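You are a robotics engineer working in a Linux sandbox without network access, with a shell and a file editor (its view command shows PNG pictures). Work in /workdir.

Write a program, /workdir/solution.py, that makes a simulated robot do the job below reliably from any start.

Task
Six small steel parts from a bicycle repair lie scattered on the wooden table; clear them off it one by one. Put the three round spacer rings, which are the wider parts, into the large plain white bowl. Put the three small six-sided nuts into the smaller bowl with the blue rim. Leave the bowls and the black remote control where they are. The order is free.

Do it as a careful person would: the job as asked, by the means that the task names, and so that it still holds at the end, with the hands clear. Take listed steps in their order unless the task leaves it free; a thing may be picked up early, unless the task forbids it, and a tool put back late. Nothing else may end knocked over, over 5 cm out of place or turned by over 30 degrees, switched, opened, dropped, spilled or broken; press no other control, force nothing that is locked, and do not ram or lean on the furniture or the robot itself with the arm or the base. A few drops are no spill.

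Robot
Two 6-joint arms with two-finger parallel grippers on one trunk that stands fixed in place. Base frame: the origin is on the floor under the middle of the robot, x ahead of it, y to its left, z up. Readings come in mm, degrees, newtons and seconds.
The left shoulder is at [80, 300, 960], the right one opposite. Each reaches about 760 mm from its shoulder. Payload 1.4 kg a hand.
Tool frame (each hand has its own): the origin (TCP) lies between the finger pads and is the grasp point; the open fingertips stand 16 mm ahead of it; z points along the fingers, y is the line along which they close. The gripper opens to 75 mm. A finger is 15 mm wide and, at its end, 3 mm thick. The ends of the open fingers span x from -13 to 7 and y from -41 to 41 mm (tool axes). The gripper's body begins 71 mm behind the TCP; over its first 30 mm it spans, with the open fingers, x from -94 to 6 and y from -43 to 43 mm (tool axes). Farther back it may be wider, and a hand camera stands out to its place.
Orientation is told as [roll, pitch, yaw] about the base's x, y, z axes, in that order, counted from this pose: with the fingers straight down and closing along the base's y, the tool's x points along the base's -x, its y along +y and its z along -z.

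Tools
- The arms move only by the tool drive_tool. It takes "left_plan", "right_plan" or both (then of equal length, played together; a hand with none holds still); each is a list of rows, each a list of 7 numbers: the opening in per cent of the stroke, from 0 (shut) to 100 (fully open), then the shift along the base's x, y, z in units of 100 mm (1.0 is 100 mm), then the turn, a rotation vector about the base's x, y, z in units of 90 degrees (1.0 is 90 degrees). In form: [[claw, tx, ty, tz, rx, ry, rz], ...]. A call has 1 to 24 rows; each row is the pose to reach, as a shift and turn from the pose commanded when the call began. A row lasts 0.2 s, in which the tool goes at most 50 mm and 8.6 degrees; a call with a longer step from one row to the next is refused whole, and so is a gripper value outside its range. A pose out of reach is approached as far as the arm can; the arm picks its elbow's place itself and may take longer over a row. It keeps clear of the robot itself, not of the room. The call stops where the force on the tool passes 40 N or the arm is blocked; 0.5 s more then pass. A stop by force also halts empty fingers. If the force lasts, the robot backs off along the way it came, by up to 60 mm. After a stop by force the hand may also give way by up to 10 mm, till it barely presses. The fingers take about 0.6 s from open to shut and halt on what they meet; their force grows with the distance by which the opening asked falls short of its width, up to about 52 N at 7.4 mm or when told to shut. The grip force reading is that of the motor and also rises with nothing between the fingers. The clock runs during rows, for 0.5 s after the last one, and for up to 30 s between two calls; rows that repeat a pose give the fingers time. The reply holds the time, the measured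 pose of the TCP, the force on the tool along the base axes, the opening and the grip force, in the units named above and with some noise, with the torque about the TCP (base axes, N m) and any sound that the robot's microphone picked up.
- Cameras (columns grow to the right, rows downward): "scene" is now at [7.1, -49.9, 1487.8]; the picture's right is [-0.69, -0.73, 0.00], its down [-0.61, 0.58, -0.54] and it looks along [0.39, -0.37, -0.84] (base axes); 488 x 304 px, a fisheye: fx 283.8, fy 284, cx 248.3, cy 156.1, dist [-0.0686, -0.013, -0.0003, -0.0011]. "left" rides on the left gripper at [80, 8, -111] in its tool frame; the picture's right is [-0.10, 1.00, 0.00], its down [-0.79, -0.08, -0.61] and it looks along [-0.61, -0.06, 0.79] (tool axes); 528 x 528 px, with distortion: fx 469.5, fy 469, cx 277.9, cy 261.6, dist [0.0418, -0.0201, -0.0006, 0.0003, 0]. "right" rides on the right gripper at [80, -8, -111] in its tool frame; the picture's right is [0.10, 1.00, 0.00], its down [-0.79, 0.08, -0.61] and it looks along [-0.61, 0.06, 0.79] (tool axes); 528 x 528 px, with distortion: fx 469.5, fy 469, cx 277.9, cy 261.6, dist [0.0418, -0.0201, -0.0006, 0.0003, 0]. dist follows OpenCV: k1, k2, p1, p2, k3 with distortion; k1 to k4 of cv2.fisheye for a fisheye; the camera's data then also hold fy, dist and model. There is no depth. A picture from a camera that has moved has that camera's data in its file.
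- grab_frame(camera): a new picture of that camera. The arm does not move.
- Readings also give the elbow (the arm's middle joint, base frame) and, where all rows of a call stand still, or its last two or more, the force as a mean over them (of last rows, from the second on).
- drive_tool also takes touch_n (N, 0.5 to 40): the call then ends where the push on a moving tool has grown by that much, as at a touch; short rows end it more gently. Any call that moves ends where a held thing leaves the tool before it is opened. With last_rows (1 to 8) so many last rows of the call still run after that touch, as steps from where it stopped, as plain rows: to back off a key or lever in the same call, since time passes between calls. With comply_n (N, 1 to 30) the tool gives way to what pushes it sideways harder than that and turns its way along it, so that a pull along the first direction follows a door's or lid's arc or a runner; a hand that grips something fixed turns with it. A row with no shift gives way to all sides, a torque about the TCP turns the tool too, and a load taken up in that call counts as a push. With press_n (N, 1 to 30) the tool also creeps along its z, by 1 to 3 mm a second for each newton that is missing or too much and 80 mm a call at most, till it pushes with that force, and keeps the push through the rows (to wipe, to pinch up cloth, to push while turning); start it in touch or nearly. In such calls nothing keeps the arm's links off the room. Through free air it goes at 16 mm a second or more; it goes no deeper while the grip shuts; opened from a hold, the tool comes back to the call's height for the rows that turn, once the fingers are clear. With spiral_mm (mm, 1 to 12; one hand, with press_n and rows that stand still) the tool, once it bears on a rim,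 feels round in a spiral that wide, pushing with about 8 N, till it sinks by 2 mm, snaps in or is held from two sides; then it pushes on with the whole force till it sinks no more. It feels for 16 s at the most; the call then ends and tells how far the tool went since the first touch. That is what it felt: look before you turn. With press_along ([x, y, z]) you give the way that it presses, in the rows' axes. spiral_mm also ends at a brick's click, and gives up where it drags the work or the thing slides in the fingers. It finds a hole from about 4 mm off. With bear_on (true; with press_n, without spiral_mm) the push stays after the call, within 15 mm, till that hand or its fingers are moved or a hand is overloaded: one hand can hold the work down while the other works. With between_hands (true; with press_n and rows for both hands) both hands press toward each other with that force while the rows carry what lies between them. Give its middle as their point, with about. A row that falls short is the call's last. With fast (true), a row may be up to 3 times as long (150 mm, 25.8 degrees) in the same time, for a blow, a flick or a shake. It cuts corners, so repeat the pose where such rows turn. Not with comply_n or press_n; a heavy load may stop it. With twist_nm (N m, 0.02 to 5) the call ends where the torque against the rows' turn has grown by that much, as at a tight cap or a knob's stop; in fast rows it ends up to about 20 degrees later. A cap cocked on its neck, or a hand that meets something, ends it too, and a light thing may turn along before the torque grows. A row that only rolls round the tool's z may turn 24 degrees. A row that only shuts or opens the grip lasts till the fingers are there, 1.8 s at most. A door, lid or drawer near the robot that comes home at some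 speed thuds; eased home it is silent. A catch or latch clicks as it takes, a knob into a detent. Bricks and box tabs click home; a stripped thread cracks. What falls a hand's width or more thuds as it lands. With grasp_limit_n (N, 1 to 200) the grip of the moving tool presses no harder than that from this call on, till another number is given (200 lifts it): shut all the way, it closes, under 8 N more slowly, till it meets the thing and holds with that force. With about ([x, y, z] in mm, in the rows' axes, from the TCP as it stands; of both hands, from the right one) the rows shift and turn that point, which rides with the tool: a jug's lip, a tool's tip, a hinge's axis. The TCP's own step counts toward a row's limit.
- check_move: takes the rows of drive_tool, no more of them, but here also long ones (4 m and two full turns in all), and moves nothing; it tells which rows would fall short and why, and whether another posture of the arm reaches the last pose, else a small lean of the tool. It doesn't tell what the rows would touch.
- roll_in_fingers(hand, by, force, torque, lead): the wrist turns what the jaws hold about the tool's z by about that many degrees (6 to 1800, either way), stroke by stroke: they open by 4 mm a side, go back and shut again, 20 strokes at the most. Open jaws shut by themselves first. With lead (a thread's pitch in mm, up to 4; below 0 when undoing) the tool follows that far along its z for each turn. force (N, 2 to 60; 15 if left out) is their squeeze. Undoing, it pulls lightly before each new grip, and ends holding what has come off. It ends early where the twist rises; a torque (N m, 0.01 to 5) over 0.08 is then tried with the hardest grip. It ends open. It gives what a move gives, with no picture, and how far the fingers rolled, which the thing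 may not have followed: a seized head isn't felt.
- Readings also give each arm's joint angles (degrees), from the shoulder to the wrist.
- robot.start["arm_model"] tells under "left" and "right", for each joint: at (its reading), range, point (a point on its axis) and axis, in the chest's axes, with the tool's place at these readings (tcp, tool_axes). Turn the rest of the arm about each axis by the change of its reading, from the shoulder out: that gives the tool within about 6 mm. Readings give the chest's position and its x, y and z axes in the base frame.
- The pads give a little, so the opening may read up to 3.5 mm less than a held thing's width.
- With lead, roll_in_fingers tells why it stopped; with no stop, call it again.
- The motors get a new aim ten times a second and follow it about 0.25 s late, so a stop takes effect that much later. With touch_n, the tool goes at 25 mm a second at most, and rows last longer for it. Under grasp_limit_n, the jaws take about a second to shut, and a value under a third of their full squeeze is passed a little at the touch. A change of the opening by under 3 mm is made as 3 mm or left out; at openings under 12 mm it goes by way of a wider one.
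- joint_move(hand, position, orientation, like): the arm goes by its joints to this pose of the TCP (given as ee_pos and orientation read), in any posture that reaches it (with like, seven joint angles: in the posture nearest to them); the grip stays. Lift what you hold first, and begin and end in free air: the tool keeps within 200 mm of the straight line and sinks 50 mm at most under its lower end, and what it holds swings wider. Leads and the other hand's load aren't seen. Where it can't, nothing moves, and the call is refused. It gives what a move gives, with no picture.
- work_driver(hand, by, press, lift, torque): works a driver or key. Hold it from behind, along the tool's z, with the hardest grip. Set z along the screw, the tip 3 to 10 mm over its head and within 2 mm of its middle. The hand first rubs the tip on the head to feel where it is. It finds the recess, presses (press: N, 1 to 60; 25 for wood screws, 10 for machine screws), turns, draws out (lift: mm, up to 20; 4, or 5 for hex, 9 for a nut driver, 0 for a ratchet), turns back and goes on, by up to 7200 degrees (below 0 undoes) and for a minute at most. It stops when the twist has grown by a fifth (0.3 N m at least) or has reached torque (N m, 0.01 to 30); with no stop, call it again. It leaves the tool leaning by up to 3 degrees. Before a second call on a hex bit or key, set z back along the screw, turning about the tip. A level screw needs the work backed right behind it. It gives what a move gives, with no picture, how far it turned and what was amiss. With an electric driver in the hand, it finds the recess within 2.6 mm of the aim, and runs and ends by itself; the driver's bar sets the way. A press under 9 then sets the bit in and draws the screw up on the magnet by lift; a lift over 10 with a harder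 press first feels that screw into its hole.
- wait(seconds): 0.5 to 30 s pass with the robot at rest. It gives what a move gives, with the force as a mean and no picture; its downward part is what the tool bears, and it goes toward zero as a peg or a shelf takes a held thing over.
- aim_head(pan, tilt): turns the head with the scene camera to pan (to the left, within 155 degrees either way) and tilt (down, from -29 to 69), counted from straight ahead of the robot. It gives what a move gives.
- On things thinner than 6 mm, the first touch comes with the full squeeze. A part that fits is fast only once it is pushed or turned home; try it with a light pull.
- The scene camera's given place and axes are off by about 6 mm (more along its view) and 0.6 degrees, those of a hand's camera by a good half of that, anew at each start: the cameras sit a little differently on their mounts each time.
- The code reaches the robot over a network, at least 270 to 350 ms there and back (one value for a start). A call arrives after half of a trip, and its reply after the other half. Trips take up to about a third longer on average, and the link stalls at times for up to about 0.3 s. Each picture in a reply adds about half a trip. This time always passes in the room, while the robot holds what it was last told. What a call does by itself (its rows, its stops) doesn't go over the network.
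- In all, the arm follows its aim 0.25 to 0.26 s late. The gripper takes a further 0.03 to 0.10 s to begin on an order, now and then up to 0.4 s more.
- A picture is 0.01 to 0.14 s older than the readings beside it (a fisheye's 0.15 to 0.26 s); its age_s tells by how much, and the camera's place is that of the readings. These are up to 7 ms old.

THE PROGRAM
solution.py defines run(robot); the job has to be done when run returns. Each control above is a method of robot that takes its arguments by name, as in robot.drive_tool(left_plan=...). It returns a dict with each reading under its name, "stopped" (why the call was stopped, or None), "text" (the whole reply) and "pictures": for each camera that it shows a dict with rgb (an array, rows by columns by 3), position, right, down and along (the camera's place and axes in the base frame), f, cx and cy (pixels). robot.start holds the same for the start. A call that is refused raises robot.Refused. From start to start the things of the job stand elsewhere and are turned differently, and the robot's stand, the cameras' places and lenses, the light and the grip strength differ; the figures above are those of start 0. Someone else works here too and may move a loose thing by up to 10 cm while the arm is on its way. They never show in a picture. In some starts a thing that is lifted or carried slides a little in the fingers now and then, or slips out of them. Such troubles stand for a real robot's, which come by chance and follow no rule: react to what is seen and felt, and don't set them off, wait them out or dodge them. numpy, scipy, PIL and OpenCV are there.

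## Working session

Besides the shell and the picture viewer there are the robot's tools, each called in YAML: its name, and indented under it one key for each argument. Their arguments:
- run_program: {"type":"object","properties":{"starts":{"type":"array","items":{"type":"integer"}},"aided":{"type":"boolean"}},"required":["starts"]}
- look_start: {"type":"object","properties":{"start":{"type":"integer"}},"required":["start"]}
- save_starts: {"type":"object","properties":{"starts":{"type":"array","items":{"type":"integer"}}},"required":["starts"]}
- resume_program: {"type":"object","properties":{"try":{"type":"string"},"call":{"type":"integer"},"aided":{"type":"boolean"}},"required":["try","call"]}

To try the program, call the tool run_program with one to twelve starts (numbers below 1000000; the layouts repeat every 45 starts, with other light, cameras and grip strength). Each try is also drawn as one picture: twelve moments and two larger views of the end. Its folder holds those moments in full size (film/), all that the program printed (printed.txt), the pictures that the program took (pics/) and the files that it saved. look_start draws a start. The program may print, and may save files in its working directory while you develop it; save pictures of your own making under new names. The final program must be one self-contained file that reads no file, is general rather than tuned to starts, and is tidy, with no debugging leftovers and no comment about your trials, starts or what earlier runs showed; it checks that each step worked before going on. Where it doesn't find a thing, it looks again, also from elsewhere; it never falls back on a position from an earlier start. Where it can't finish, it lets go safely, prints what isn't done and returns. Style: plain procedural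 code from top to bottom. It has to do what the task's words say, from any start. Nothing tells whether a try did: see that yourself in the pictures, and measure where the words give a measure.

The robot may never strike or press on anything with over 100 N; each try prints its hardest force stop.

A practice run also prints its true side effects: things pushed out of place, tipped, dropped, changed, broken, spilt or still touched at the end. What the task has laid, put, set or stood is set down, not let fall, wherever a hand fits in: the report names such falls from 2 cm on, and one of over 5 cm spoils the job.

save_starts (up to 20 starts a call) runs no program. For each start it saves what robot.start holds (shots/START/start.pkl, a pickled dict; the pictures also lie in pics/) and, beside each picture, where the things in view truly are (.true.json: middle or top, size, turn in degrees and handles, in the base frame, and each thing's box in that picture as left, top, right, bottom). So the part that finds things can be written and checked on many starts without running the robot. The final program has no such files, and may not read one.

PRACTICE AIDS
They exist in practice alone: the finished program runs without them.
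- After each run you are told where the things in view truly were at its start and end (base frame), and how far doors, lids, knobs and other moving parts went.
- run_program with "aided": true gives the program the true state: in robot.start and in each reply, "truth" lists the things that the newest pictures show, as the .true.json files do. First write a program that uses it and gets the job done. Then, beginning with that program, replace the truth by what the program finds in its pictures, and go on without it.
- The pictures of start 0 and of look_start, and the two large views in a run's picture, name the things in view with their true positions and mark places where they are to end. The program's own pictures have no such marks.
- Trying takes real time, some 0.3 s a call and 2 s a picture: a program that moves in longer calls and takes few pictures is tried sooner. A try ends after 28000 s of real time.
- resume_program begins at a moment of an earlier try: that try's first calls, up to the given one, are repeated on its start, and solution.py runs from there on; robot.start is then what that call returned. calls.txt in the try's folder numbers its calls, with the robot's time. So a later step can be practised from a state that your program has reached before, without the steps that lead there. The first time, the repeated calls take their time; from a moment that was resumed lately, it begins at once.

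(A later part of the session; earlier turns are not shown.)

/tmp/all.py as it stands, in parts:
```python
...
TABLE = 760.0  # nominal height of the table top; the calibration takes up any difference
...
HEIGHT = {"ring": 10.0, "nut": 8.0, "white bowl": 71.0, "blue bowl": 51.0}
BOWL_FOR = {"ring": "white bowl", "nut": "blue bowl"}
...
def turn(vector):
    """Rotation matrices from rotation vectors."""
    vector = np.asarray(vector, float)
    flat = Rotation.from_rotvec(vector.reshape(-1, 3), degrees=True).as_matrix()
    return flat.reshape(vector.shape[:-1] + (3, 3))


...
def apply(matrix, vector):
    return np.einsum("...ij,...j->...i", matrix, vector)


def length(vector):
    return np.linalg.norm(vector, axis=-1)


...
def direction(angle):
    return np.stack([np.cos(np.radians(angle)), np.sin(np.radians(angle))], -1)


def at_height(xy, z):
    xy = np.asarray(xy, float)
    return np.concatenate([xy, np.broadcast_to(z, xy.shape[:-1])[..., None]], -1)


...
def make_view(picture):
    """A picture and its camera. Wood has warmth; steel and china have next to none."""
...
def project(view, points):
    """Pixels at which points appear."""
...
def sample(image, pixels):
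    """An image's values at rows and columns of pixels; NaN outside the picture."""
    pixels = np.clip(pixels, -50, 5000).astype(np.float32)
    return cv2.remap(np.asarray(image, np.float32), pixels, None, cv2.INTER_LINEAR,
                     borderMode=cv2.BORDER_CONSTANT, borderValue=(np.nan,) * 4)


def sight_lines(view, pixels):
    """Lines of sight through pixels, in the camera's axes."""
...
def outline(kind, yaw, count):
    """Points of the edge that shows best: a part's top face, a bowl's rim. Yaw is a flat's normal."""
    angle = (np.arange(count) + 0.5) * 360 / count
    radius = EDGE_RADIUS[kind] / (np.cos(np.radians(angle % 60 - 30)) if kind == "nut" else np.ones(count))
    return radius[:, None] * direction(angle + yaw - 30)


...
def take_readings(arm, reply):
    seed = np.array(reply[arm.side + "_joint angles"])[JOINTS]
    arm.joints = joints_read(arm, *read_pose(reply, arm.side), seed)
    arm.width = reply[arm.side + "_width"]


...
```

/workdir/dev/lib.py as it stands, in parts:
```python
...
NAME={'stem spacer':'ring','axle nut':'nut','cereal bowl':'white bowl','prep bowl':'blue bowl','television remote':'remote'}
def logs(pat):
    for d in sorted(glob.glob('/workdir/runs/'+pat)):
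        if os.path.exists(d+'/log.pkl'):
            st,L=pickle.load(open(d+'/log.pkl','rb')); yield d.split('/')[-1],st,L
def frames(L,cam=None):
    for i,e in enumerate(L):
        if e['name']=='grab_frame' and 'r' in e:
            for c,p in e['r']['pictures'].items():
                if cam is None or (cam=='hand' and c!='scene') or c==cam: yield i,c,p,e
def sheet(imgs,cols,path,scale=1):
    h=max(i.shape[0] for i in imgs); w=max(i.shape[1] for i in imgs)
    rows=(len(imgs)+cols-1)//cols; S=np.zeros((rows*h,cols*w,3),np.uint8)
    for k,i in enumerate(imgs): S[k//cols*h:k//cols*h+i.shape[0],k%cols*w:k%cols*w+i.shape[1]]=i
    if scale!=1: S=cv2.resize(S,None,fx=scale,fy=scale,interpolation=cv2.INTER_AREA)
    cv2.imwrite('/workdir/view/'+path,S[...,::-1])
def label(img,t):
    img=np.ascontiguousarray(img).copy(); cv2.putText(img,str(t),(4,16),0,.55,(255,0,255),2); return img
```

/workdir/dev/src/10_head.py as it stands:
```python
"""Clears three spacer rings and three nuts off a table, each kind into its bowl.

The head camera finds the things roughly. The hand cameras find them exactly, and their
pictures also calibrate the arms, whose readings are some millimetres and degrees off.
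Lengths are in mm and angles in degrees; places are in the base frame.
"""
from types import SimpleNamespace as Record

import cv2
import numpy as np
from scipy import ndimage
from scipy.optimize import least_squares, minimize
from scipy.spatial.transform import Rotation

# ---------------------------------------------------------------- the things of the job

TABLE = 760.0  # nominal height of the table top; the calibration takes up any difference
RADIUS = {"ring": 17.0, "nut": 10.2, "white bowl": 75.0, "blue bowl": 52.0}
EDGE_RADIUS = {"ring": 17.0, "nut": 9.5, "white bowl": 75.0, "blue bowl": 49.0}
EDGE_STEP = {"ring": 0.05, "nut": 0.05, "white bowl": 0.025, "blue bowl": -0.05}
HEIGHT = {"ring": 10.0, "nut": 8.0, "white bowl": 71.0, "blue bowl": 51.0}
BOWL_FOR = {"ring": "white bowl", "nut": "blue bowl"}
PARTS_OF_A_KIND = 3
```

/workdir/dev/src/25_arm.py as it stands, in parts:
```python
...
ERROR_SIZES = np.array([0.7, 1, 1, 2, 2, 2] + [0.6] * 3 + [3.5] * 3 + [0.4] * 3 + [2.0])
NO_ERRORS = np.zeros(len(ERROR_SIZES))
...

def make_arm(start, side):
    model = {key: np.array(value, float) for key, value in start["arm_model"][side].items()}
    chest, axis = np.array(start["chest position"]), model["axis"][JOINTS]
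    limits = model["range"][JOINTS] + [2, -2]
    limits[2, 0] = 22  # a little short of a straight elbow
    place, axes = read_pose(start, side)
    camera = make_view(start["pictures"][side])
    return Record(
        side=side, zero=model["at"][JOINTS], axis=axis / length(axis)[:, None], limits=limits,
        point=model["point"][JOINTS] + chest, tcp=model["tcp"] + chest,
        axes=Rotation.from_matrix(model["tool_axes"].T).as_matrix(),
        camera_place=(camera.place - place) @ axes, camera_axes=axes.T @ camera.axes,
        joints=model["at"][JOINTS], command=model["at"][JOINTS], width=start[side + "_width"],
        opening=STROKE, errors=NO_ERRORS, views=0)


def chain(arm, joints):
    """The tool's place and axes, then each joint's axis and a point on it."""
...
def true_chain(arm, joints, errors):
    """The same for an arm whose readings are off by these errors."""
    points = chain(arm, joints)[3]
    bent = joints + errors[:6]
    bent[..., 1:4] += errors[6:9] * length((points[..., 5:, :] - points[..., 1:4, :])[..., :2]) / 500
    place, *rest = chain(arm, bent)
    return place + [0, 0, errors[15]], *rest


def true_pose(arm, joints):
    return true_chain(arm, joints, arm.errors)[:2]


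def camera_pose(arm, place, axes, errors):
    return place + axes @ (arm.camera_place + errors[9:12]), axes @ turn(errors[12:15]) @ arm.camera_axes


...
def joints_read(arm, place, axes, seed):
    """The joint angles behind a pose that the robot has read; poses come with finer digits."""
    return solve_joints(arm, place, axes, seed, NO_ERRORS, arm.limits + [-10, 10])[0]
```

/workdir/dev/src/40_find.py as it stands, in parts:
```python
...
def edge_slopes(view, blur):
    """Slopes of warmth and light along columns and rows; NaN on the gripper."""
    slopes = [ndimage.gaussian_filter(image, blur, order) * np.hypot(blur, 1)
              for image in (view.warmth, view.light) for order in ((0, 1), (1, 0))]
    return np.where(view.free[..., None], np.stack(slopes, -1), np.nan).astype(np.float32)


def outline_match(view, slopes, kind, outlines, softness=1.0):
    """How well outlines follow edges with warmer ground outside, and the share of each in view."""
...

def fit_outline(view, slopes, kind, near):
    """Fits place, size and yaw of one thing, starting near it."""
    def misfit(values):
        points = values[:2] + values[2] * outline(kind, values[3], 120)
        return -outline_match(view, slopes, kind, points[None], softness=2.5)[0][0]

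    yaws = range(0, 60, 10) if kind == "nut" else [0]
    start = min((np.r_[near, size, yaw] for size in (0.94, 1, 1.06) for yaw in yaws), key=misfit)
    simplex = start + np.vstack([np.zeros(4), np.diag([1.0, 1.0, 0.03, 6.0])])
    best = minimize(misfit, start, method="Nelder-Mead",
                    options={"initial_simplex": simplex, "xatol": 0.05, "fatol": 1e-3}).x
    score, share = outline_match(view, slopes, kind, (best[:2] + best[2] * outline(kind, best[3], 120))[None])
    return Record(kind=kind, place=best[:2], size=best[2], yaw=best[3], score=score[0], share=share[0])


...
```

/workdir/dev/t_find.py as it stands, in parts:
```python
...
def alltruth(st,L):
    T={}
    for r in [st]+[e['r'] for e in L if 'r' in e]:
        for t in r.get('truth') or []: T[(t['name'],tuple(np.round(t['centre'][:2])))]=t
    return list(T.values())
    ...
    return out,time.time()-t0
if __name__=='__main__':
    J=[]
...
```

```bash
cd /workdir/dev; sed -i "s/        for t in r.get('truth') or \[\]: T\[/        for t in r.get('truth') or []:\n            if t['name'] in NAME: T[/" t_find.py; export OMP_NUM_THREADS=1 OPENBLAS_NUM_THREADS=1; python3 t_find.py '008*'; python3 - <<'EOF'
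from lib import *
from t_find import alltruth
for n,st,L in logs('008*'):
    T=alltruth(st,L); print(n,len(T),[t for t in T if 'remote' in t['name']])
print({t['name']:t for e in L if 'r' in e for t in e['r'].get('truth') or []})
EOF
```

```text
time 0.874687992496255
scene ring 35 score [0.74, 0.85, 0.94, 1.04, 1.1, 1.28] size [0.65, 0.87, 0.94] | bad 61 [0.86, 1.08, 1.13, 1.16]
scene nut 24 score [0.72, 0.8, 0.82, 0.88, 1.02, 1.12] size [0.71, 0.82, 0.93] | bad 72 [0.99, 1.17, 1.21, 1.24]
scene white bowl 12 score [0.91, 1.04, 1.14, 1.16, 1.19, 1.27] size [1.0, 1.01, 1.04] | bad 12 [0.59, 0.69, 0.92, 1.02]
scene blue bowl 0 score None size None | bad 24 [0.79, 0.83, 0.87, 0.88]
hand ring 59 score [0.37, 0.84, 0.94, 1.08, 1.16, 1.27] size [0.92, 0.97, 1.05] | bad 460 [0.44, 0.76, 1.06, 1.21]
hand nut 39 score [0.25, 0.89, 0.98, 1.05, 1.12, 1.27] size [0.91, 0.99, 1.05] | bad 507 [0.59, 1.01, 1.12, 1.3]
hand white bowl 33 score [0.21, 0.4, 0.56, 0.74, 1.04, 1.31] size [0.94, 1.01, 1.07] | bad 105 [0.35, 0.66, 0.82, 1.3]
hand blue bowl 23 score [0.26, 0.33, 0.43, 0.84, 1.27, 1.46] size [0.97, 1.0, 1.07] | bad 110 [0.35, 0.59, 1.03, 1.32]
008_start10 9 [{'name': 'television remote', 'centre': [894.0, 200.0, 770.0], 'size': [46.0, 160.0, 20.0], 'yaw': 180.0, 'tilt': 0, 'foot_top_z': [760.0, 780.0]}]
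008_start12 9 [{'name': 'television remote', 'centre': [907.0, 150.0, 770.0], 'size': [46.0, 160.0, 20.0], 'yaw': 180.0, 'tilt': 0, 'foot_top_z': [760.0, 780.0]}]
008_start19 9 [{'name': 'television remote', 'centre': [916.0, 250.0, 770.0], 'size': [46.0, 160.0, 20.0], 'yaw': 180.0, 'tilt': 0, 'foot_top_z': [760.0, 780.0]}]
008_start22 6 [{'name': 'television remote', 'centre': [800.0, 379.0, 770.0], 'size': [46.0, 160.0, 20.0], 'yaw': -180.0, 'tilt': 0, 'foot_top_z': [760.0, 780.0]}]
008_start25 8 []
008_start26 9 [{'name': 'television remote', 'centre': [850.0, 312.0, 770.0], 'size': [46.0, 160.0, 20.0], 'yaw': 180.0, 'tilt': 0, 'foot_top_z': [760.0, 780.0]}]
008_start29 9 [{'name': 'television remote', 'centre': [731.0, 250.0, 770.0], 'size': [46.0, 160.0, 20.0], 'yaw': -180.0, 'tilt': 0, 'foot_top_z': [760.0, 780.0]}]
008_start3 9 [{'name': 'television remote', 'centre': [931.0, 200.0, 770.0], 'size': [46.0, 160.0, 20.0], 'yaw': 180.0, 'tilt': 0, 'foot_top_z': [760.0, 780.0]}]
008_start36 9 [{'name': 'television remote', 'centre': [688.0, 200.0, 770.0], 'size': [46.0, 160.0, 20.0], 'yaw': 180.0, 'tilt': 0, 'foot_top_z': [760.0, 780.0]}]
008_start37 9 [{'name': 'television remote', 'centre': [713.0, 250.0, 770.0], 'size': [46.0, 160.0, 20.0], 'yaw': 180.0, 'tilt': 0, 'foot_top_z': [760.0, 780.0]}]
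008_start39 9 [{'name': 'television remote', 'centre': [771.0, 200.0, 770.0], 'size': [46.0, 160.0, 20.0], 'yaw': 180.0, 'tilt': 0, 'foot_top_z': [760.0, 780.0]}]
008_start6 9 [{'name': 'television remote', 'centre': [716.0, 200.0, 770.0], 'size': [46.0, 160.0, 20.0], 'yaw': 180.0, 'tilt': 0, 'foot_top_z': [760.0, 780.0]}]
{'stem spacer': {'name': 'stem spacer', 'centre': [308.0, -76.0, 765.0], 'size': [34.0, 29.0, 10.0], 'yaw': 9.0, 'tilt': 0, 'foot_top_z': [760.0, 770.0]}, 'cereal bowl': {'name': 'cereal bowl', 'centre': [498.0, -36.0, 796.0], 'size': [150.0, 146.0, 71.0], 'yaw': -77.0, 'tilt': 0, 'foot_top_z': [760.0, 831.0]}, 'axle nut': {'name': 'axle nut', 'centre': [370.0, -158.0, 764.0], 'size': [22.0, 19.0, 8.0], 'yaw': 139.0, 'tilt': 0, 'foot_top_z': [760.0, 768.0]}, 'prep bowl': {'name': 'prep bowl', 'centre': [515.0, -201.0, 786.0], 'size': [104.0, 101.0, 51.0], 'yaw': 2.0, 'tilt': 0, 'foot_top_z': [760.0, 811.0]}, 'bay table': {'name': 'bay table', 'centre': [656.0, -30.0, 380.0], 'size': [840.0, 980.0, 760.0], 'yaw': 180.0, 'tilt': 0, 'foot_top_z': [0.0, 760.0]}, 'remote power button': {'name': 'remote power button', 'centre': [716.0, 150.0, 784.0], 'handles': [[716.0, 150.0, 787.0]], 'moves': 'slides', 'axis': [0.0, 0.0, -1.0], 'now': -0.0, 'shut_open': [0.0, 4.0]}, 'remote channel button': {'name': 'remote channel button', 'centre': [716.0, 195.0, 784.0], 'handles': [[716.0, 195.0, 787.0]], 'moves': 'slides', 'axis': [0.0, 0.0, -1.0], 'now': -0.0, 'shut_open': [0.0, 4.0]}, 'television remote': {'name': 'television remote', 'centre': [716.0, 200.0, 770.0], 'size': [46.0, 160.0, 20.0], 'yaw': 180.0, 'tilt': 0, 'foot_top_z': [760.0, 780.0]}}
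```

```bash
cd /workdir/dev; cat >> lib.py <<'EOF'
COL={'ring':(0,200,0),'nut':(255,0,0),'white bowl':(0,200,255),'blue bowl':(255,0,255)}
def draw(img,v,f,text=True,k=1):
    px=project(v,at_height(f.place+f.size*outline(f.kind,f.yaw,36),TABLE+HEIGHT[f.kind]))*k+(k-1)/2
    cv2.polylines(img,[np.round(np.clip(px,-2000,2000)*16).astype(np.int32)],True,COL[f.kind],1,cv2.LINE_AA,4)
    if text:
        c=np.clip(px.mean(0),10,500*k)+[12,{'ring':-8,'nut':14}.get(f.kind,0)]
        cv2.putText(img,'%.2f/%.2f'%(f.score,f.size),tuple(c.astype(int)),0,.5,COL[f.kind],2)
EOF
python3 - <<'EOF'
from lib import *
R=pickle.load(open('/tmp/find.pkl','rb')); ims=[]
for n,st,L in logs('008*'):
    for i,c,p,e in frames(L,'hand'):
        S=[r for r in R if r['n']==n and r['i']==i]
        bad=[r for r in S if (r['same']>=28 and r['f'].score>.72 and not (r['near'][0]<25 and r['kind'] in BOWL_FOR and r['near'][1] in BOWL_FOR) and n[9:] not in('22','25')) or (r['same']<28 and r['f'].score<.5 and r['f'].share>.7)]
        if bad:
            v=make_view(p); img=label(p['rgb'],n[9:]+c)
            for r in S:
                if r['f'].score>.6 or r in bad: draw(img,v,r['f'])
            ims.append(img)
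print(len(ims)); sheet(ims[::2][:12],4,'a.png',.72)
EOF
```

```text
45
```

View /workdir/view/a.png

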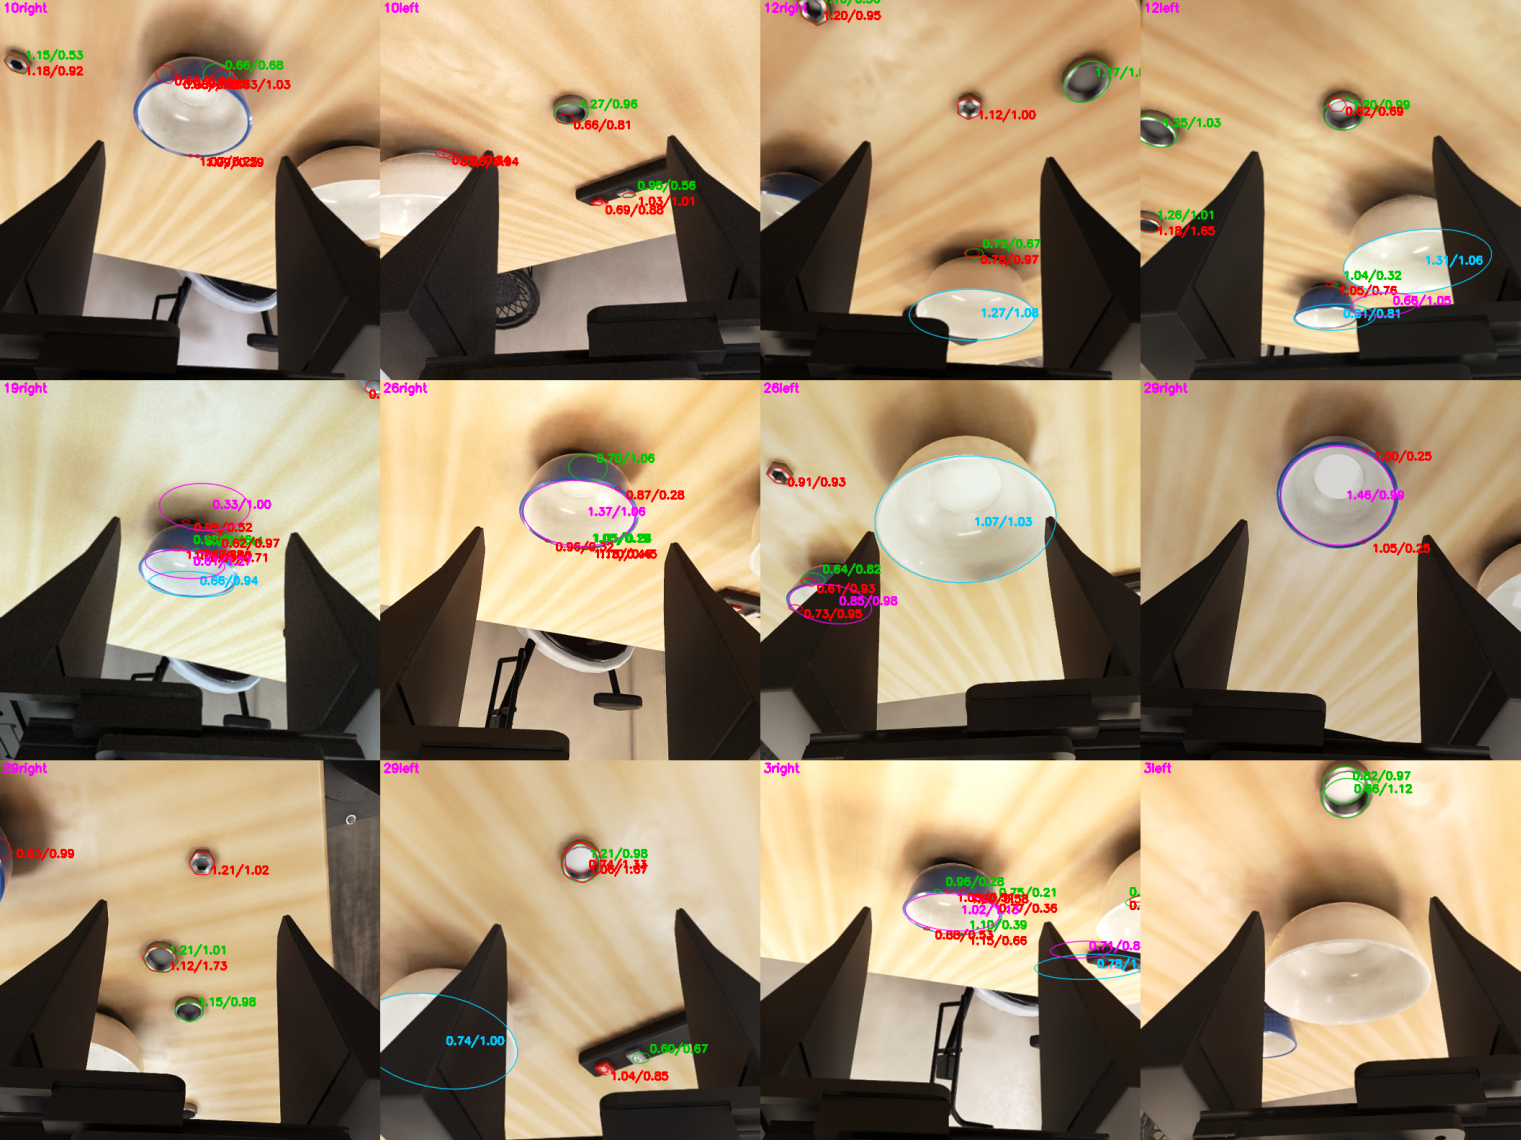

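```bash
cd /workdir/dev
python3 - <<'EOF'
s=open('src/40_find.py').read()
a=s.index('def fit_outline')
s=s[:a]+'''def fit_outline(view, slopes, kind, near, size):
    """Fits place, size and yaw of one thing, starting near it."""
    def match(values, softness):
        points = values[:2] + values[2] * outline(kind, values[3], 120)
        return [value[0] for value in outline_match(view, slopes, kind, points[None], softness)]

    def misfit(values):
        return -match(values, 2.5)[0]

    yaws = range(0, 60, 10) if kind == "nut" else [0]
    start = min((np.r_[near, size * factor, yaw] for factor in (0.96, 1, 1.04) for yaw in yaws), key=misfit)
    simplex = start + np.vstack([np.zeros(4), np.diag([1.0, 1.0, 0.02, 6.0])])
    best = minimize(misfit, start, method="Nelder-Mead",
                    options={"initial_simplex": simplex, "xatol": 0.1, "fatol": 1e-3, "maxfev": 250}).x
    score, share = match(best, 1.0)
    return Record(kind=kind, place=best[:2], size=best[2], yaw=best[3], score=score, share=share)


def rough_outlines(view, slopes, kind, slack):
    """Places and sizes, best first, at which a round outline fits. Slack is the doubt about size."""
    stride, beyond, spacing = (3, 0, 0.15) if kind in BOWL_FOR else (6, 90, 0.055)
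    rows, columns = view.value.shape
    pixels = np.stack(np.meshgrid(np.arange(-beyond, columns + beyond, stride),
                                  np.arange(-beyond, rows + beyond, stride)), -1)
    lines = sight_lines(view, pixels) @ view.axes.T
    distance = (TABLE + HEIGHT[kind] - view.place[2]) / np.minimum(lines[..., 2], -1e-6)
    places = view.place[:2] + distance[..., None] * lines[..., :2]
    near = (distance > 0) & (distance < SIGHT_RANGE) & (lines[..., 2] < -0.25)
    if not near.any():
        return []
    sizes = np.exp(spacing * np.arange(-int(slack / spacing), int(slack / spacing) + 1))
    score = np.zeros(sizes.shape + near.shape)
    for layer, size in zip(score, sizes):
        layer[near] = outline_match(view, slopes, kind, places[near, None] + size * outline(kind, 0, 18))[0]
    peaks = np.argwhere((score == ndimage.maximum_filter(score, 7)) & (score > 0.35))
    peaks = peaks[np.argsort(-score[tuple(peaks.T)])]
    return [(places[row, column], sizes[layer]) for layer, row, column in peaks]


def colours_fit(view, kind, place, size):
    """A bowl is bright and pale inside; a part has wood around it."""
    spread = 0.7 * RADIUS[kind] if kind not in BOWL_FOR else RADIUS[kind] + 9
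    pixels = project(view, at_height(place + size * spread * direction(np.arange(0, 360, 10)), TABLE + HEIGHT[kind]))
    free, value, warmth = (sample(image, pixels[None])[0] for image in (view.free, view.value, view.warmth))
    bright = value > 0.45 * np.percentile(view.value, 90)
    pale = warmth < max(0.7 * np.percentile(view.warmth[view.free], 75), 0.1)
    good = bright & (warmth > 0 if kind in BOWL_FOR else pale)
    return (good & (free > 0.5)).sum() > 0.6 * max((free > 0.5).sum(), 10)


def hides(view, thing, kind, place, rim=0.0):
    """Whether a thing lies in the way from the camera to the top of another of this kind."""
    top = at_height(place, TABLE + HEIGHT[kind])
    heights = TABLE + HEIGHT[thing.kind] * np.array([0.5, 0.75, 1.0])
    passed = view.place + np.outer((heights - view.place[2]) / (top[2] - view.place[2]), top - view.place)
    return (length(passed[:, :2] - thing.place) < (RADIUS[thing.kind] + rim) * np.array([0.9, 0.97, 1])).any()


def find_things(view, kinds, slack, known):
    """Fits of all things of these kinds that a hand camera shows; known things hide others."""
    coarse, fine = edge_slopes(view, 1.8 if kinds[0] in BOWL_FOR else 3.0), edge_slopes(view, 1.0)
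    found = []
    for kind in kinds:
        fits = []
        for place, size in rough_outlines(view, coarse, kind, slack):
            hidden = any(hides(view, thing, kind, place) for thing in known + found)
            if len(fits) < 6 and not hidden and colours_fit(view, kind, place, size):
                fits.append(fit_outline(view, fine, kind, place, size))
        for fit in sorted(fits, key=lambda fit: -fit.score):
            sound = fit.score > LEAST_SCORE[kind] and fit.share > 0.4 and abs(np.log(fit.size)) < slack + 0.08
            second_bowl = kind not in BOWL_FOR and any(other.kind == kind for other in found)
            if sound and not second_bowl and not any(hides(view, other, kind, fit.place) for other in found):
                found.append(fit)
    return found


def find_fingertip(view, guess):
    """The pixel of a dark fingertip that points up in the picture, against a bright ground."""
    column, row = np.round(guess).astype(int)
    box = view.value[max(row - 35, 0):row + 55, max(column - 40, 0):column + 40]
    if box.shape != (90, 80):
        return None
    dark, bright = np.percentile(box[60:], 10), np.median(box[:20])
    patches = ndimage.label(box < (dark + bright) / 2)[0]
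    lowest = patches[-1][patches[-1] > 0]
    if bright < dark + 70 or not len(lowest):
        return None
    finger = patches == np.bincount(lowest).argmax()
    top = np.argmax(finger.sum(1) >= 3)
    if not 3 <= top <= 65 or finger[top + 2].sum() > 16 or finger[top + 14].sum() > 30:
        return None
    return np.array([column - 40 + np.nonzero(finger[top + 1:top + 5])[1].mean(), row - 35 + top - 0.5])
'''
open('src/40_find.py','w').write(s)
s=open('src/10_head.py').read()
s=s.replace('HEIGHT = {"ring"','LEAST_SCORE = {"ring": 0.65, "nut": 0.7, "white bowl": 0.5, "blue bowl": 0.7}\nSIGHT_RANGE = 520.0\nHEIGHT = {"ring"')
open('src/10_head.py','w').write(s)
s=open('src/25_arm.py').read()
s=s.replace('''    bent = joints + errors[:6]
    bent[..., 1:4] += errors[6:9] * length((points[..., 5:, :] - points[..., 1:4, :])[..., :2]) / 500
    place, *rest = chain(arm, bent)
    return place + [0, 0, errors[15]], *rest
''','''    bent = joints + errors[..., :6]
    bent[..., 1:4] += errors[..., 6:9] * length((points[..., 5:, :] - points[..., 1:4, :])[..., :2]) / 500
    place, *rest = chain(arm, bent)
    return place + errors[..., 15:] * [0, 0, 1], *rest
''')
s=s.replace('''    return place + axes @ (arm.camera_place + errors[9:12]), axes @ turn(errors[12:15]) @ arm.camera_axes
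''','''    return (place + apply(axes, arm.camera_place + errors[..., 9:12]),
            axes @ turn(errors[..., 12:15]) @ arm.camera_axes)
''')
open('src/25_arm.py','w').write(s)
EOF
cat > src/45_calib.py <<'EOF'


# ---------------------------------------------------------------- calibration
# Every sighting of a thing or a fingertip gives three linear equations in the errors of
# the arm that saw it and in the thing's place. All of them are solved together.

def make_sighting(arm, view, line, distance, depth_doubt, point, in_tool):
    """Equations which say that a point, of the room or the tool, lies on a line of sight."""
    trials = arm.errors + np.vstack([NO_ERRORS, np.diag(0.1 * ERROR_SIZES)])
    place, axes = true_chain(arm, view.joints, trials)[:2]
    camera, camera_axes = camera_pose(arm, place, axes, trials)
    depth = np.outer(line, line)
    weight = (np.eye(3) - depth) / (0.35 + 0.0015 * distance) + depth / (depth_doubt * distance)
    target = place + axes @ point if in_tool else point
    miss = (apply(camera_axes.swapaxes(1, 2), target - camera) - distance * line) @ weight
    by_errors = (miss[1:] - miss[0]).T / (0.1 * ERROR_SIZES)
    by_place = (0 if in_tool else 1) * weight @ camera_axes[0].T[:, :2]
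    return Record(arm=arm, thing=None, by_errors=by_errors, by_place=by_place, trust=1.0,
                  value=by_errors @ arm.errors + by_place @ point[:2] - miss[0])


def equations(world, sighting, thing):
    """A sighting's three rows in the whole system."""
    count = len(ERROR_SIZES)
    rows = np.zeros((3, 2 * count + 2 * len(world.things)))
    rows[:, sighting.arm.index * count:][:, :count] = sighting.by_errors
    if thing is not None:
        rows[:, 2 * count + 2 * thing.index:][:, :2] = sighting.by_place
    return rows


def calibrate(world):
    """Least squares over all sightings, with less trust in those that disagree."""
    rows = np.array([equations(world, sighting, sighting.thing) for sighting in world.sightings])
    values = np.array([sighting.value for sighting in world.sightings])
    trust = np.array([sighting.trust for sighting in world.sightings])
    prior = np.diag(np.r_[ERROR_SIZES ** -2, ERROR_SIZES ** -2, np.full(2 * len(world.things), 1e-9)])
    for _ in range(5):
        weighted = (rows * trust[:, None, None]).reshape(-1, len(prior))
        world.doubt = np.linalg.inv(prior + weighted.T @ rows.reshape(-1, len(prior)))
        world.unknowns = world.doubt @ weighted.T @ values.ravel()
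        trust = 1 / (1 + (length(rows @ world.unknowns - values) / 3) ** 2)
    errors, places = np.split(world.unknowns, [2 * len(ERROR_SIZES)])
    for arm, value in zip(world.arms, errors.reshape(2, -1)):
        arm.errors = value
    for thing, value in zip(world.things, places.reshape(-1, 2)):
        thing.place = value
    for sighting, value in zip(world.sightings, trust):
        sighting.trust = value


def surprise(world, sighting, thing):
    """By how many standard deviations a sighting misses a known thing."""
    rows = equations(world, sighting, thing)
    miss = rows @ world.unknowns - sighting.value
    return np.sqrt(miss @ np.linalg.solve(np.eye(3) + rows @ world.doubt @ rows.T, miss))


def place_camera(arm, view):
    view.place, view.axes = camera_pose(arm, *true_pose(arm, view.joints), arm.errors)


def note_fingertips(world, arm, view):
    place, axes = true_pose(arm, view.joints)
    for side in (-1, 1):
        tip = np.array([6.6, side * (arm.width / 2 + 1.5), 13.7])
        pixel = find_fingertip(view, project(view, place + axes @ tip))
        if pixel is not None:
            distance = length(tip - arm.camera_place)
            world.sightings.append(make_sighting(arm, view, sight_lines(view, pixel), distance, 1.0, tip, True))
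            calibrate(world)


def note_things(world, arm, view, fits):
    """Enters what a picture shows, as a known thing where one fits, else as a new one."""
    waiting = []
    for fit in fits:
        top = at_height(fit.place, TABLE + HEIGHT[fit.kind])
        seen = (top - view.place) @ view.axes / fit.size
        depth_doubt = (0.05 if fit.kind in BOWL_FOR else 0.01) / fit.share ** 2
        waiting.append((fit, make_sighting(arm, view, seen / length(seen), length(seen), depth_doubt, top, False)))
    while waiting:
        pairs = [(surprise(world, sighting, thing), index, thing) for index, (fit, sighting) in enumerate(waiting)
                 for thing in on_table(world, fit.kind) if thing.seen_in is not view]
        size, index, thing = min(pairs, key=lambda pair: pair[0], default=(np.inf, 0, None))
        if size > 7:
            index, kind = 0, waiting[0][0].kind
            for old in on_table(world, kind):
                old.present = kind in BOWL_FOR and (old.seen_in is view or length(old.place - waiting[0][0].place) > 20)
            thing = Record(kind=kind, index=len(world.things), present=True, failures=0)
            world.things.append(thing)
        fit, sighting = waiting.pop(index)
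        sighting.thing, thing.yaw, thing.seen_in = thing, fit.yaw, view
        world.sightings.append(sighting)
        calibrate(world)


def on_table(world, *kinds):
    return [thing for thing in world.things if thing.present and thing.kind in kinds]


def plainly_in_view(world, view, thing):
    """Whether a picture would surely show a thing if it still lay at its place."""
    edge = at_height(thing.place + (RADIUS[thing.kind] + 5) * direction(np.arange(0, 360, 15)),
                     TABLE + HEIGHT[thing.kind])
    way = edge.mean(0) - view.place
    covered = any(hides(view, bowl, thing.kind, thing.place, RADIUS[thing.kind] + 5)
                  for bowl in on_table(world, *BOWLS) if HEIGHT[bowl.kind] > HEIGHT[thing.kind])
    share = (sample(view.free, project(view, edge)[None]) > 0.5).mean()
    return share > 0.8 and not covered and length(way) < min(0.85 * SIGHT_RANGE, -2.2 * way[2])


def look(world, arm):
    """Takes a picture with a hand camera and brings the calibration and the things up to date."""
    view = make_view(world.robot.grab_frame(camera=arm.side)["pictures"][arm.side])
    axes = view.axes @ arm.camera_axes.T
    view.joints = joints_read(arm, view.place - axes @ arm.camera_place, axes, arm.joints)
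    place_camera(arm, view)
    note_fingertips(world, arm, view)
    slack = 0.23 if arm.views < 2 else 0.06
    for kinds in (BOWLS, PARTS):
        place_camera(arm, view)
        fits = find_things(view, kinds, slack, on_table(world, *BOWLS) if kinds is PARTS else [])
        note_things(world, arm, view, [fit for fit in fits if is_table(world, fit.place)])
    place_camera(arm, view)
    for thing in on_table(world, *BOWLS, *PARTS):
        thing.present = thing.seen_in is view or not plainly_in_view(world, view, thing)
    arm.views += any(thing.seen_in is view for thing in world.things)
    return view
EOF
sed -i 's/^PARTS_OF_A_KIND = 3/PARTS = ("ring", "nut")\nBOWLS = ("blue bowl", "white bowl")\nPARTS_OF_A_KIND = 3/' src/10_head.py
sed -i 's/def make_arm(start, side):/def make_arm(start, index, side):/; s/        side=side, zero=/        index=index, side=side, zero=/' src/25_arm.py
cat > t_replay.py <<'EOF'
from lib import *
import lib
from t_find import alltruth
from multiprocessing import Pool
lib.is_table=lambda w,p: True
def replay(a):
    n,st,L=a; T=alltruth(st,L); out=[]; ims=[]
    arms=[make_arm(st,i,s) for i,s in enumerate(('right','left'))]
    w=Record(robot=Record(),arms=arms,things=[],sightings=[])
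    FT=lib.find_things; F=[]
    def ft(view,*a):
        r=FT(view,*a); v=Record(**vars(view)); F.extend((v,f) for f in r); return r
    lib.find_things=ft; t0=time.time(); k=0; allf=[]
    for i,c,p,e in frames(L,'hand'):
        arm=arms[c=='left']; take_readings(arm,e['last']); w.robot.grab_frame=lambda camera:e['r']; F.clear()
        n0=len(w.things); view=look(w,arm); k+=1
        img=label(p['rgb'],n[4:]+c+str(i))
        for v,f in F: draw(img,v,f); allf.append(f)
        gone=[t for t in w.things if not t.present and not hasattr(t,'told')]
        for t in gone: t.told=1
        odd=[t for t in w.things[n0:] if min([length(t.place-x['centre'][:2]) for x in T if NAME[x['name']]==t.kind]+[99])>25]
        if gone or odd:
            ims.append(img); out.append(f'   {i} {c} gone {[(t.kind,t.place) for t in gone]} odd {[(t.kind,t.place) for t in odd]}')
    lib.find_things=FT
    E=[t.place-min((np.array(x['centre'][:2]) for x in T if NAME[x['name']]==t.kind),key=lambda c:length(c-t.place),default=np.array([0,0])) for t in w.things if t.present]
    E=np.array([e for e in E if length(e)<25])
    res=np.array([equations(w,s,s.thing)@w.unknowns-s.value for s in w.sightings]); tip=np.array([s.thing is None for s in w.sightings])
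    out.insert(0,f"{n} {(time.time()-t0)/k:.1f}s things {sum(t.present for t in w.things)}/{len(w.things)} bias {E.mean(0)} spread {E.std(0)} res {np.percentile(length(res[~tip]),[50,90,100])} tips {tip.sum()}/{2*k} {np.percentile(length(res[tip]),[50,100])}")
    return out,ims,allf
if __name__=='__main__':
    R=Pool(2).map(replay,[x for p in sys.argv[1:] for x in logs(p)],1)
    for o,_,_ in R: print('\n'.join(o))
    ims=[i for r in R for i in r[1]]; pickle.dump(ims,open('/tmp/ims.pkl','wb'))
    if ims: sheet(ims[:12],4,'a.png',.72)
    for kind in RADIUS:
        S=[f for r in R for f in r[2] if f.kind==kind]
        print(kind,len(S),np.percentile([f.score for f in S],[0,5,25,50]).round(2).tolist(),np.percentile([f.size for f in S],[5,25,50,75,95]).round(3).tolist())
EOF
export OMP_NUM_THREADS=1 OPENBLAS_NUM_THREADS=1; python3 t_replay.py '008*' '005*'
```

```text
008_start10 1.3s things 9/9 bias [10.3 -0.4] spread [4.8 3. ] res [0.4 0.6 1.3] tips 6/10 [0.1 0.1]
   10 left gone [] odd [('nut', array([936.1, 140.2]))]
008_start12 1.2s things 8/8 bias [1.5 0.3] spread [3.5 1.6] res [0.8 1.2 1.4] tips 11/12 [0.3 0.4]
   12 left gone [] odd [('nut', array([929.3, 153.6]))]
008_start19 1.2s things 7/8 bias [ 1.8 -0.3] spread [5.5 2.7] res [0.6 0.8 0.8] tips 10/12 [0.3 0.4]
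   5 right gone [] odd [('nut', array([624.3,  14.9]))]
   9 right gone [('nut', array([615.8,  -3.3]))] odd []
008_start22 1.3s things 4/4 bias [8.4 3.9] spread [1.7 2.4] res [0.6 1.2 1.8] tips 8/8 [0.2 0.4]
008_start25 1.2s things 9/12 bias [16.9 -2.2] spread [4.  6.2] res [ 0.9  4.2 15.4] tips 10/12 [ 0.3 20.9]
   7 right gone [] odd [('nut', array([ 936.4, -108.6]))]
   9 right gone [('nut', array([ 762.5, -301.6]))] odd [('white bowl', array([ 817.1, -174.5])), ('nut', array([ 792.8, -299.4])), ('nut', array([ 654.1, -221.4])), ('nut', array([609.4,  20.4]))]
   12 left gone [('white bowl', array([ 818. , -188.6]))] odd [('white bowl', array([793.1,  72. ]))]
   14 left gone [('nut', array([620. ,   1.3]))] odd []
008_start26 1.3s things 7/7 bias [-4.5 -4.8] spread [1.4 1.6] res [0.6 1.5 2.6] tips 11/12 [0.2 0.4]
   9 right gone [] odd [('nut', array([797. ,  33.3]))]
008_start29 1.4s things 10/10 bias [-7.8 -2.3] spread [1.9 0.9] res [0.5 1.  1.1] tips 12/12 [ 0.1 11.2]
   7 right gone [] odd [('nut', array([ 236.5, -325.8]))]
   14 left gone [] odd [('nut', array([739.5, 176.5]))]
008_start3 1.2s things 7/10 bias [ 8.9 -0.8] spread [5.8 9. ] res [0.7 3.4 5.2] tips 11/12 [0.2 0.3]
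   5 right gone [] odd [('white bowl', array([747.1,  54.6]))]
   12 left gone [('white bowl', array([747.2,  41.8]))] odd [('ring', array([643.8,  61.5]))]
   14 left gone [('ring', array([635.7,  73.9]))] odd []
   16 left gone [('ring', array([503. , -57.8]))] odd [('nut', array([519.1,  94.7])), ('nut', array([446.7, -31.1]))]
008_start36 1.5s things 12/12 bias [ 4.3 10.3] spread [6.4 1.6] res [0.4 0.9 1.1] tips 12/12 [0.1 0.2]
   5 right gone [] odd [('ring', array([541.1,  69.3]))]
   7 right gone [] odd [('nut', array([ 420.9, -160.8]))]
   12 left gone [] odd [('nut', array([699.8, 139.6]))]
   16 left gone [] odd [('nut', array([318.2, 292.3]))]
008_start37 1.4s things 9/9 bias [ -0.5 -22.9] spread [3.6 0.4] res [1.3 4.1 4.5] tips 12/12 [0.4 0.8]
   9 right gone [] odd [('ring', array([405.9,  79.9])), ('nut', array([ 263. , -193.3])), ('nut', array([ 258.2, -243.4]))]
   14 left gone [] odd [('ring', array([450.6, 269.3]))]
   16 left gone [] odd [('ring', array([401.5,  28.2])), ('nut', array([743. , 155.2]))]
008_start39 1.4s things 9/9 bias [-6.2 -2.4] spread [1.9 0.9] res [0.5 1.8 3.1] tips 10/12 [0.2 0.5]
   12 left gone [] odd [('nut', array([789.6, 132.5]))]
008_start6 1.3s things 10/10 bias [1.6 3.6] spread [2.2 4. ] res [0.8 1.4 2.6] tips 10/12 [0.2 0.4]
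   9 right gone [] odd [('nut', array([ 585. , -129.7]))]
   14 left gone [] odd [('nut', array([763.5, 179.7]))]
005_start0 0.8s things 14/27 bias nan spread nan res [ 1.4  4.  16.6] tips 26/64 [ 2.6 22.5]
   6 left gone [] odd [('white bowl', array([568.2, -83. ])), ('ring', array([443.6, -19.2])), ('ring', array([ 394. , -144.9])), ('nut', array([ 502.7, -265.4]))]
   8 left gone [('white bowl', array([590.1, -57.5]))] odd []
   10 left gone [('white bowl', array([624.9, -74.6]))] odd []
   16 left gone [('white bowl', array([605.8, -65.2]))] odd [('white bowl', array([ 679.2, -197.6])), ('ring', array([ 476.5, -419.6]))]
   18 left gone [('white bowl', array([ 676. , -191.5]))] odd [('ring', array([ 587.9, -314.7]))]
   22 left gone [] odd [('nut', array([ 338.7, -330.9]))]
   33 right gone [('white bowl', array([590.9, -70.4]))] odd [('white bowl', array([ 472.8, -311.1])), ('nut', array([ 444.2, -516.1]))]
   35 right gone [('nut', array([ 313.8, -333.3])), ('white bowl', array([ 456.3, -321.7]))] odd [('white bowl', array([ 416.3, -296. ])), ('ring', array([ 330.6, -456.5])), ('ring', array([ 383.9, -561.7])), ('ring', array([ 343. , -492.4])), ('nut', array([ 387.9, -521. ]))]
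   37 right gone [] odd [('nut', array([ 401.3, -611.5]))]
   41 right gone [('white bowl', array([ 419.5, -293.4]))] odd [('white bowl', array([ 438. , -553.6])), ('ring', array([  29.6, -725.9]))]
   43 right gone [('ring', array([ 334. , -457.5]))] odd []
   49 right gone [('nut', array([ 449.4, -423.7])), ('ring', array([ 439.3, -425.9])), ('ring', array([ 341.7, -496.4])), ('nut', array([ 396. , -617.1]))] odd [('nut', array([ 554. , -389.2]))]
   65 right gone [] odd [('ring', array([ 368.1, -876.2]))]
   69 right gone [] odd [('ring', array([ 420.6, -628.4]))]
005_start14 1.0s things 17/26 bias [-3.1 -5.8] spread [2.1 2.9] res [1.1 3.  9. ] tips 24/64 [2.6 3.9]
   6 left gone [] odd [('ring', array([ 499.2, -194.1]))]
   22 left gone [('white bowl', array([609.1,  20.9]))] odd []
   33 right gone [] odd [('ring', array([ -14.9, -628.2]))]
   39 right gone [] odd [('ring', array([ 383.7, -545.6])), ('ring', array([ 327.3, -546.1])), ('ring', array([ 284.9, -567.4])), ('ring', array([ 446.4, -545.5])), ('nut', array([ 242. , -478.1])), ('nut', array([ 220.7, -481.5])), ('nut', array([ 256.1, -570.4]))]
   41 right gone [('ring', array([  -4.6, -605.1])), ('ring', array([ 284.9, -567.4])), ('nut', array([ 242. , -478.1])), ('nut', array([ 220.7, -481.5])), ('nut', array([ 256.1, -570.4]))] odd []
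   45 right gone [('white bowl', array([607.6,  20.1]))] odd [('white bowl', array([ 140.3, -360.2]))]
   47 right gone [('white bowl', array([ 155.3, -375.6]))] odd [('white bowl', array([ 302.8, -472.9])), ('ring', array([ 247.8, -499. ])), ('nut', array([ 288.7, -554.8]))]
   57 right gone [('nut', array([ 290.2, -554.7]))] odd [('ring', array([ 365.2, -597.4])), ('nut', array([ 352. , -565.1])), ('nut', array([ 337. , -605.7]))]
   63 right gone [] odd [('ring', array([  78.2, -725.9]))]
005_start26 0.9s things 11/19 bias [-4.  -3.1] spread [0.6 0.9] res [1.2 2.3 4.8] tips 60/64 [2.6 3.1]
   6 left gone [] odd [('nut', array([559.2, -35.3])), ('nut', array([ 496.1, -186.5]))]
   16 left gone [] odd [('nut', array([566. , 120.2]))]
   24 left gone [] odd [('ring', array([ 378.9, -195.6])), ('ring', array([380.7, -96.5]))]
   26 left gone [('nut', array([567.1, 120.3]))] odd []
   35 right gone [] odd [('nut', array([492.8, 215.6]))]
   41 right gone [('nut', array([494. , 216.9]))] odd []
   45 right gone [('ring', array([380.5, -94.7]))] odd []
   51 right gone [] odd [('nut', array([552.2, 149.6]))]
   53 right gone [] odd [('nut', array([484.7, 218.4]))]
   55 right gone [('nut', array([552.8, 150. ]))] odd [('nut', array([330.7, -48.3])), ('nut', array([333.4, -19.2]))]
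   61 right gone [('nut', array([330.6, -48.2])), ('nut', array([333.3, -19.1]))] odd []
   63 right gone [('nut', array([485.5, 218.8]))] odd []
   67 right gone [] odd [('ring', array([309.3, 246.9])), ('ring', array([290.4, 245.5])), ('nut', array([369.7, 100.9]))]
   71 right gone [('nut', array([369.9, 100.9]))] odd [('nut', array([484.8, 221.9]))]
ring 158 [0.65, 0.67, 1.0, 1.15] [0.879, 0.964, 0.978, 0.996, 1.075]
nut 176 [0.7, 0.74, 0.92, 1.05] [0.871, 0.95, 0.981, 0.999, 1.062]
white bowl 67 [0.52, 0.58, 0.91, 1.19] [0.884, 0.975, 1.009, 1.042, 1.149]
blue bowl 38 [0.84, 0.92, 1.28, 1.37] [0.895, 0.967, 0.983, 1.004, 1.081]/workdir/dev/t_replay.py:28: RuntimeWarning: Mean of empty slice.
  out.insert(0,f"{n} {(time.time()-t0)/k:.1f}s things {sum(t.present for t in w.things)}/{len(w.things)} bias {E.mean(0)} spread {E.std(0)} res {np.percentile(length(res[~tip]),[50,90,100])} tips {tip.sum()}/{2*k} {np.percentile(length(res[tip]),[50,100])}")
numpy/_core/_methods.py:144: RuntimeWarning: invalid value encountered in scalar divide
  ret = ret.dtype.type(ret / rcount)
numpy/_core/_methods.py:222: RuntimeWarning: Degrees of freedom <= 0 for slice
  ret = _var(a, axis=axis, dtype=dtype, out=out, ddof=ddof,
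numpy/_core/_methods.py:180: RuntimeWarning: invalid value encountered in divide
  arrmean = um.true_divide(arrmean, div, out=arrmean,
numpy/_core/_methods.py:214: RuntimeWarning: invalid value encountered in scalar divide
  ret = ret.dtype.type(ret / rcount)
```

```bash
cd /workdir/dev; python3 - <<'EOF'
from lib import *
I=pickle.load(open('/tmp/ims.pkl','rb')); print(len(I))
sheet([I[k] for k in (2,4,5,6,8,9,11,12,13,15,16,18)],4,'a.png',.72)
sheet([I[k] for k in (25,26,28,31,33,35,41,42,44,50,54,56)],4,'b.png',.72)
EOF
```

```text
62
```

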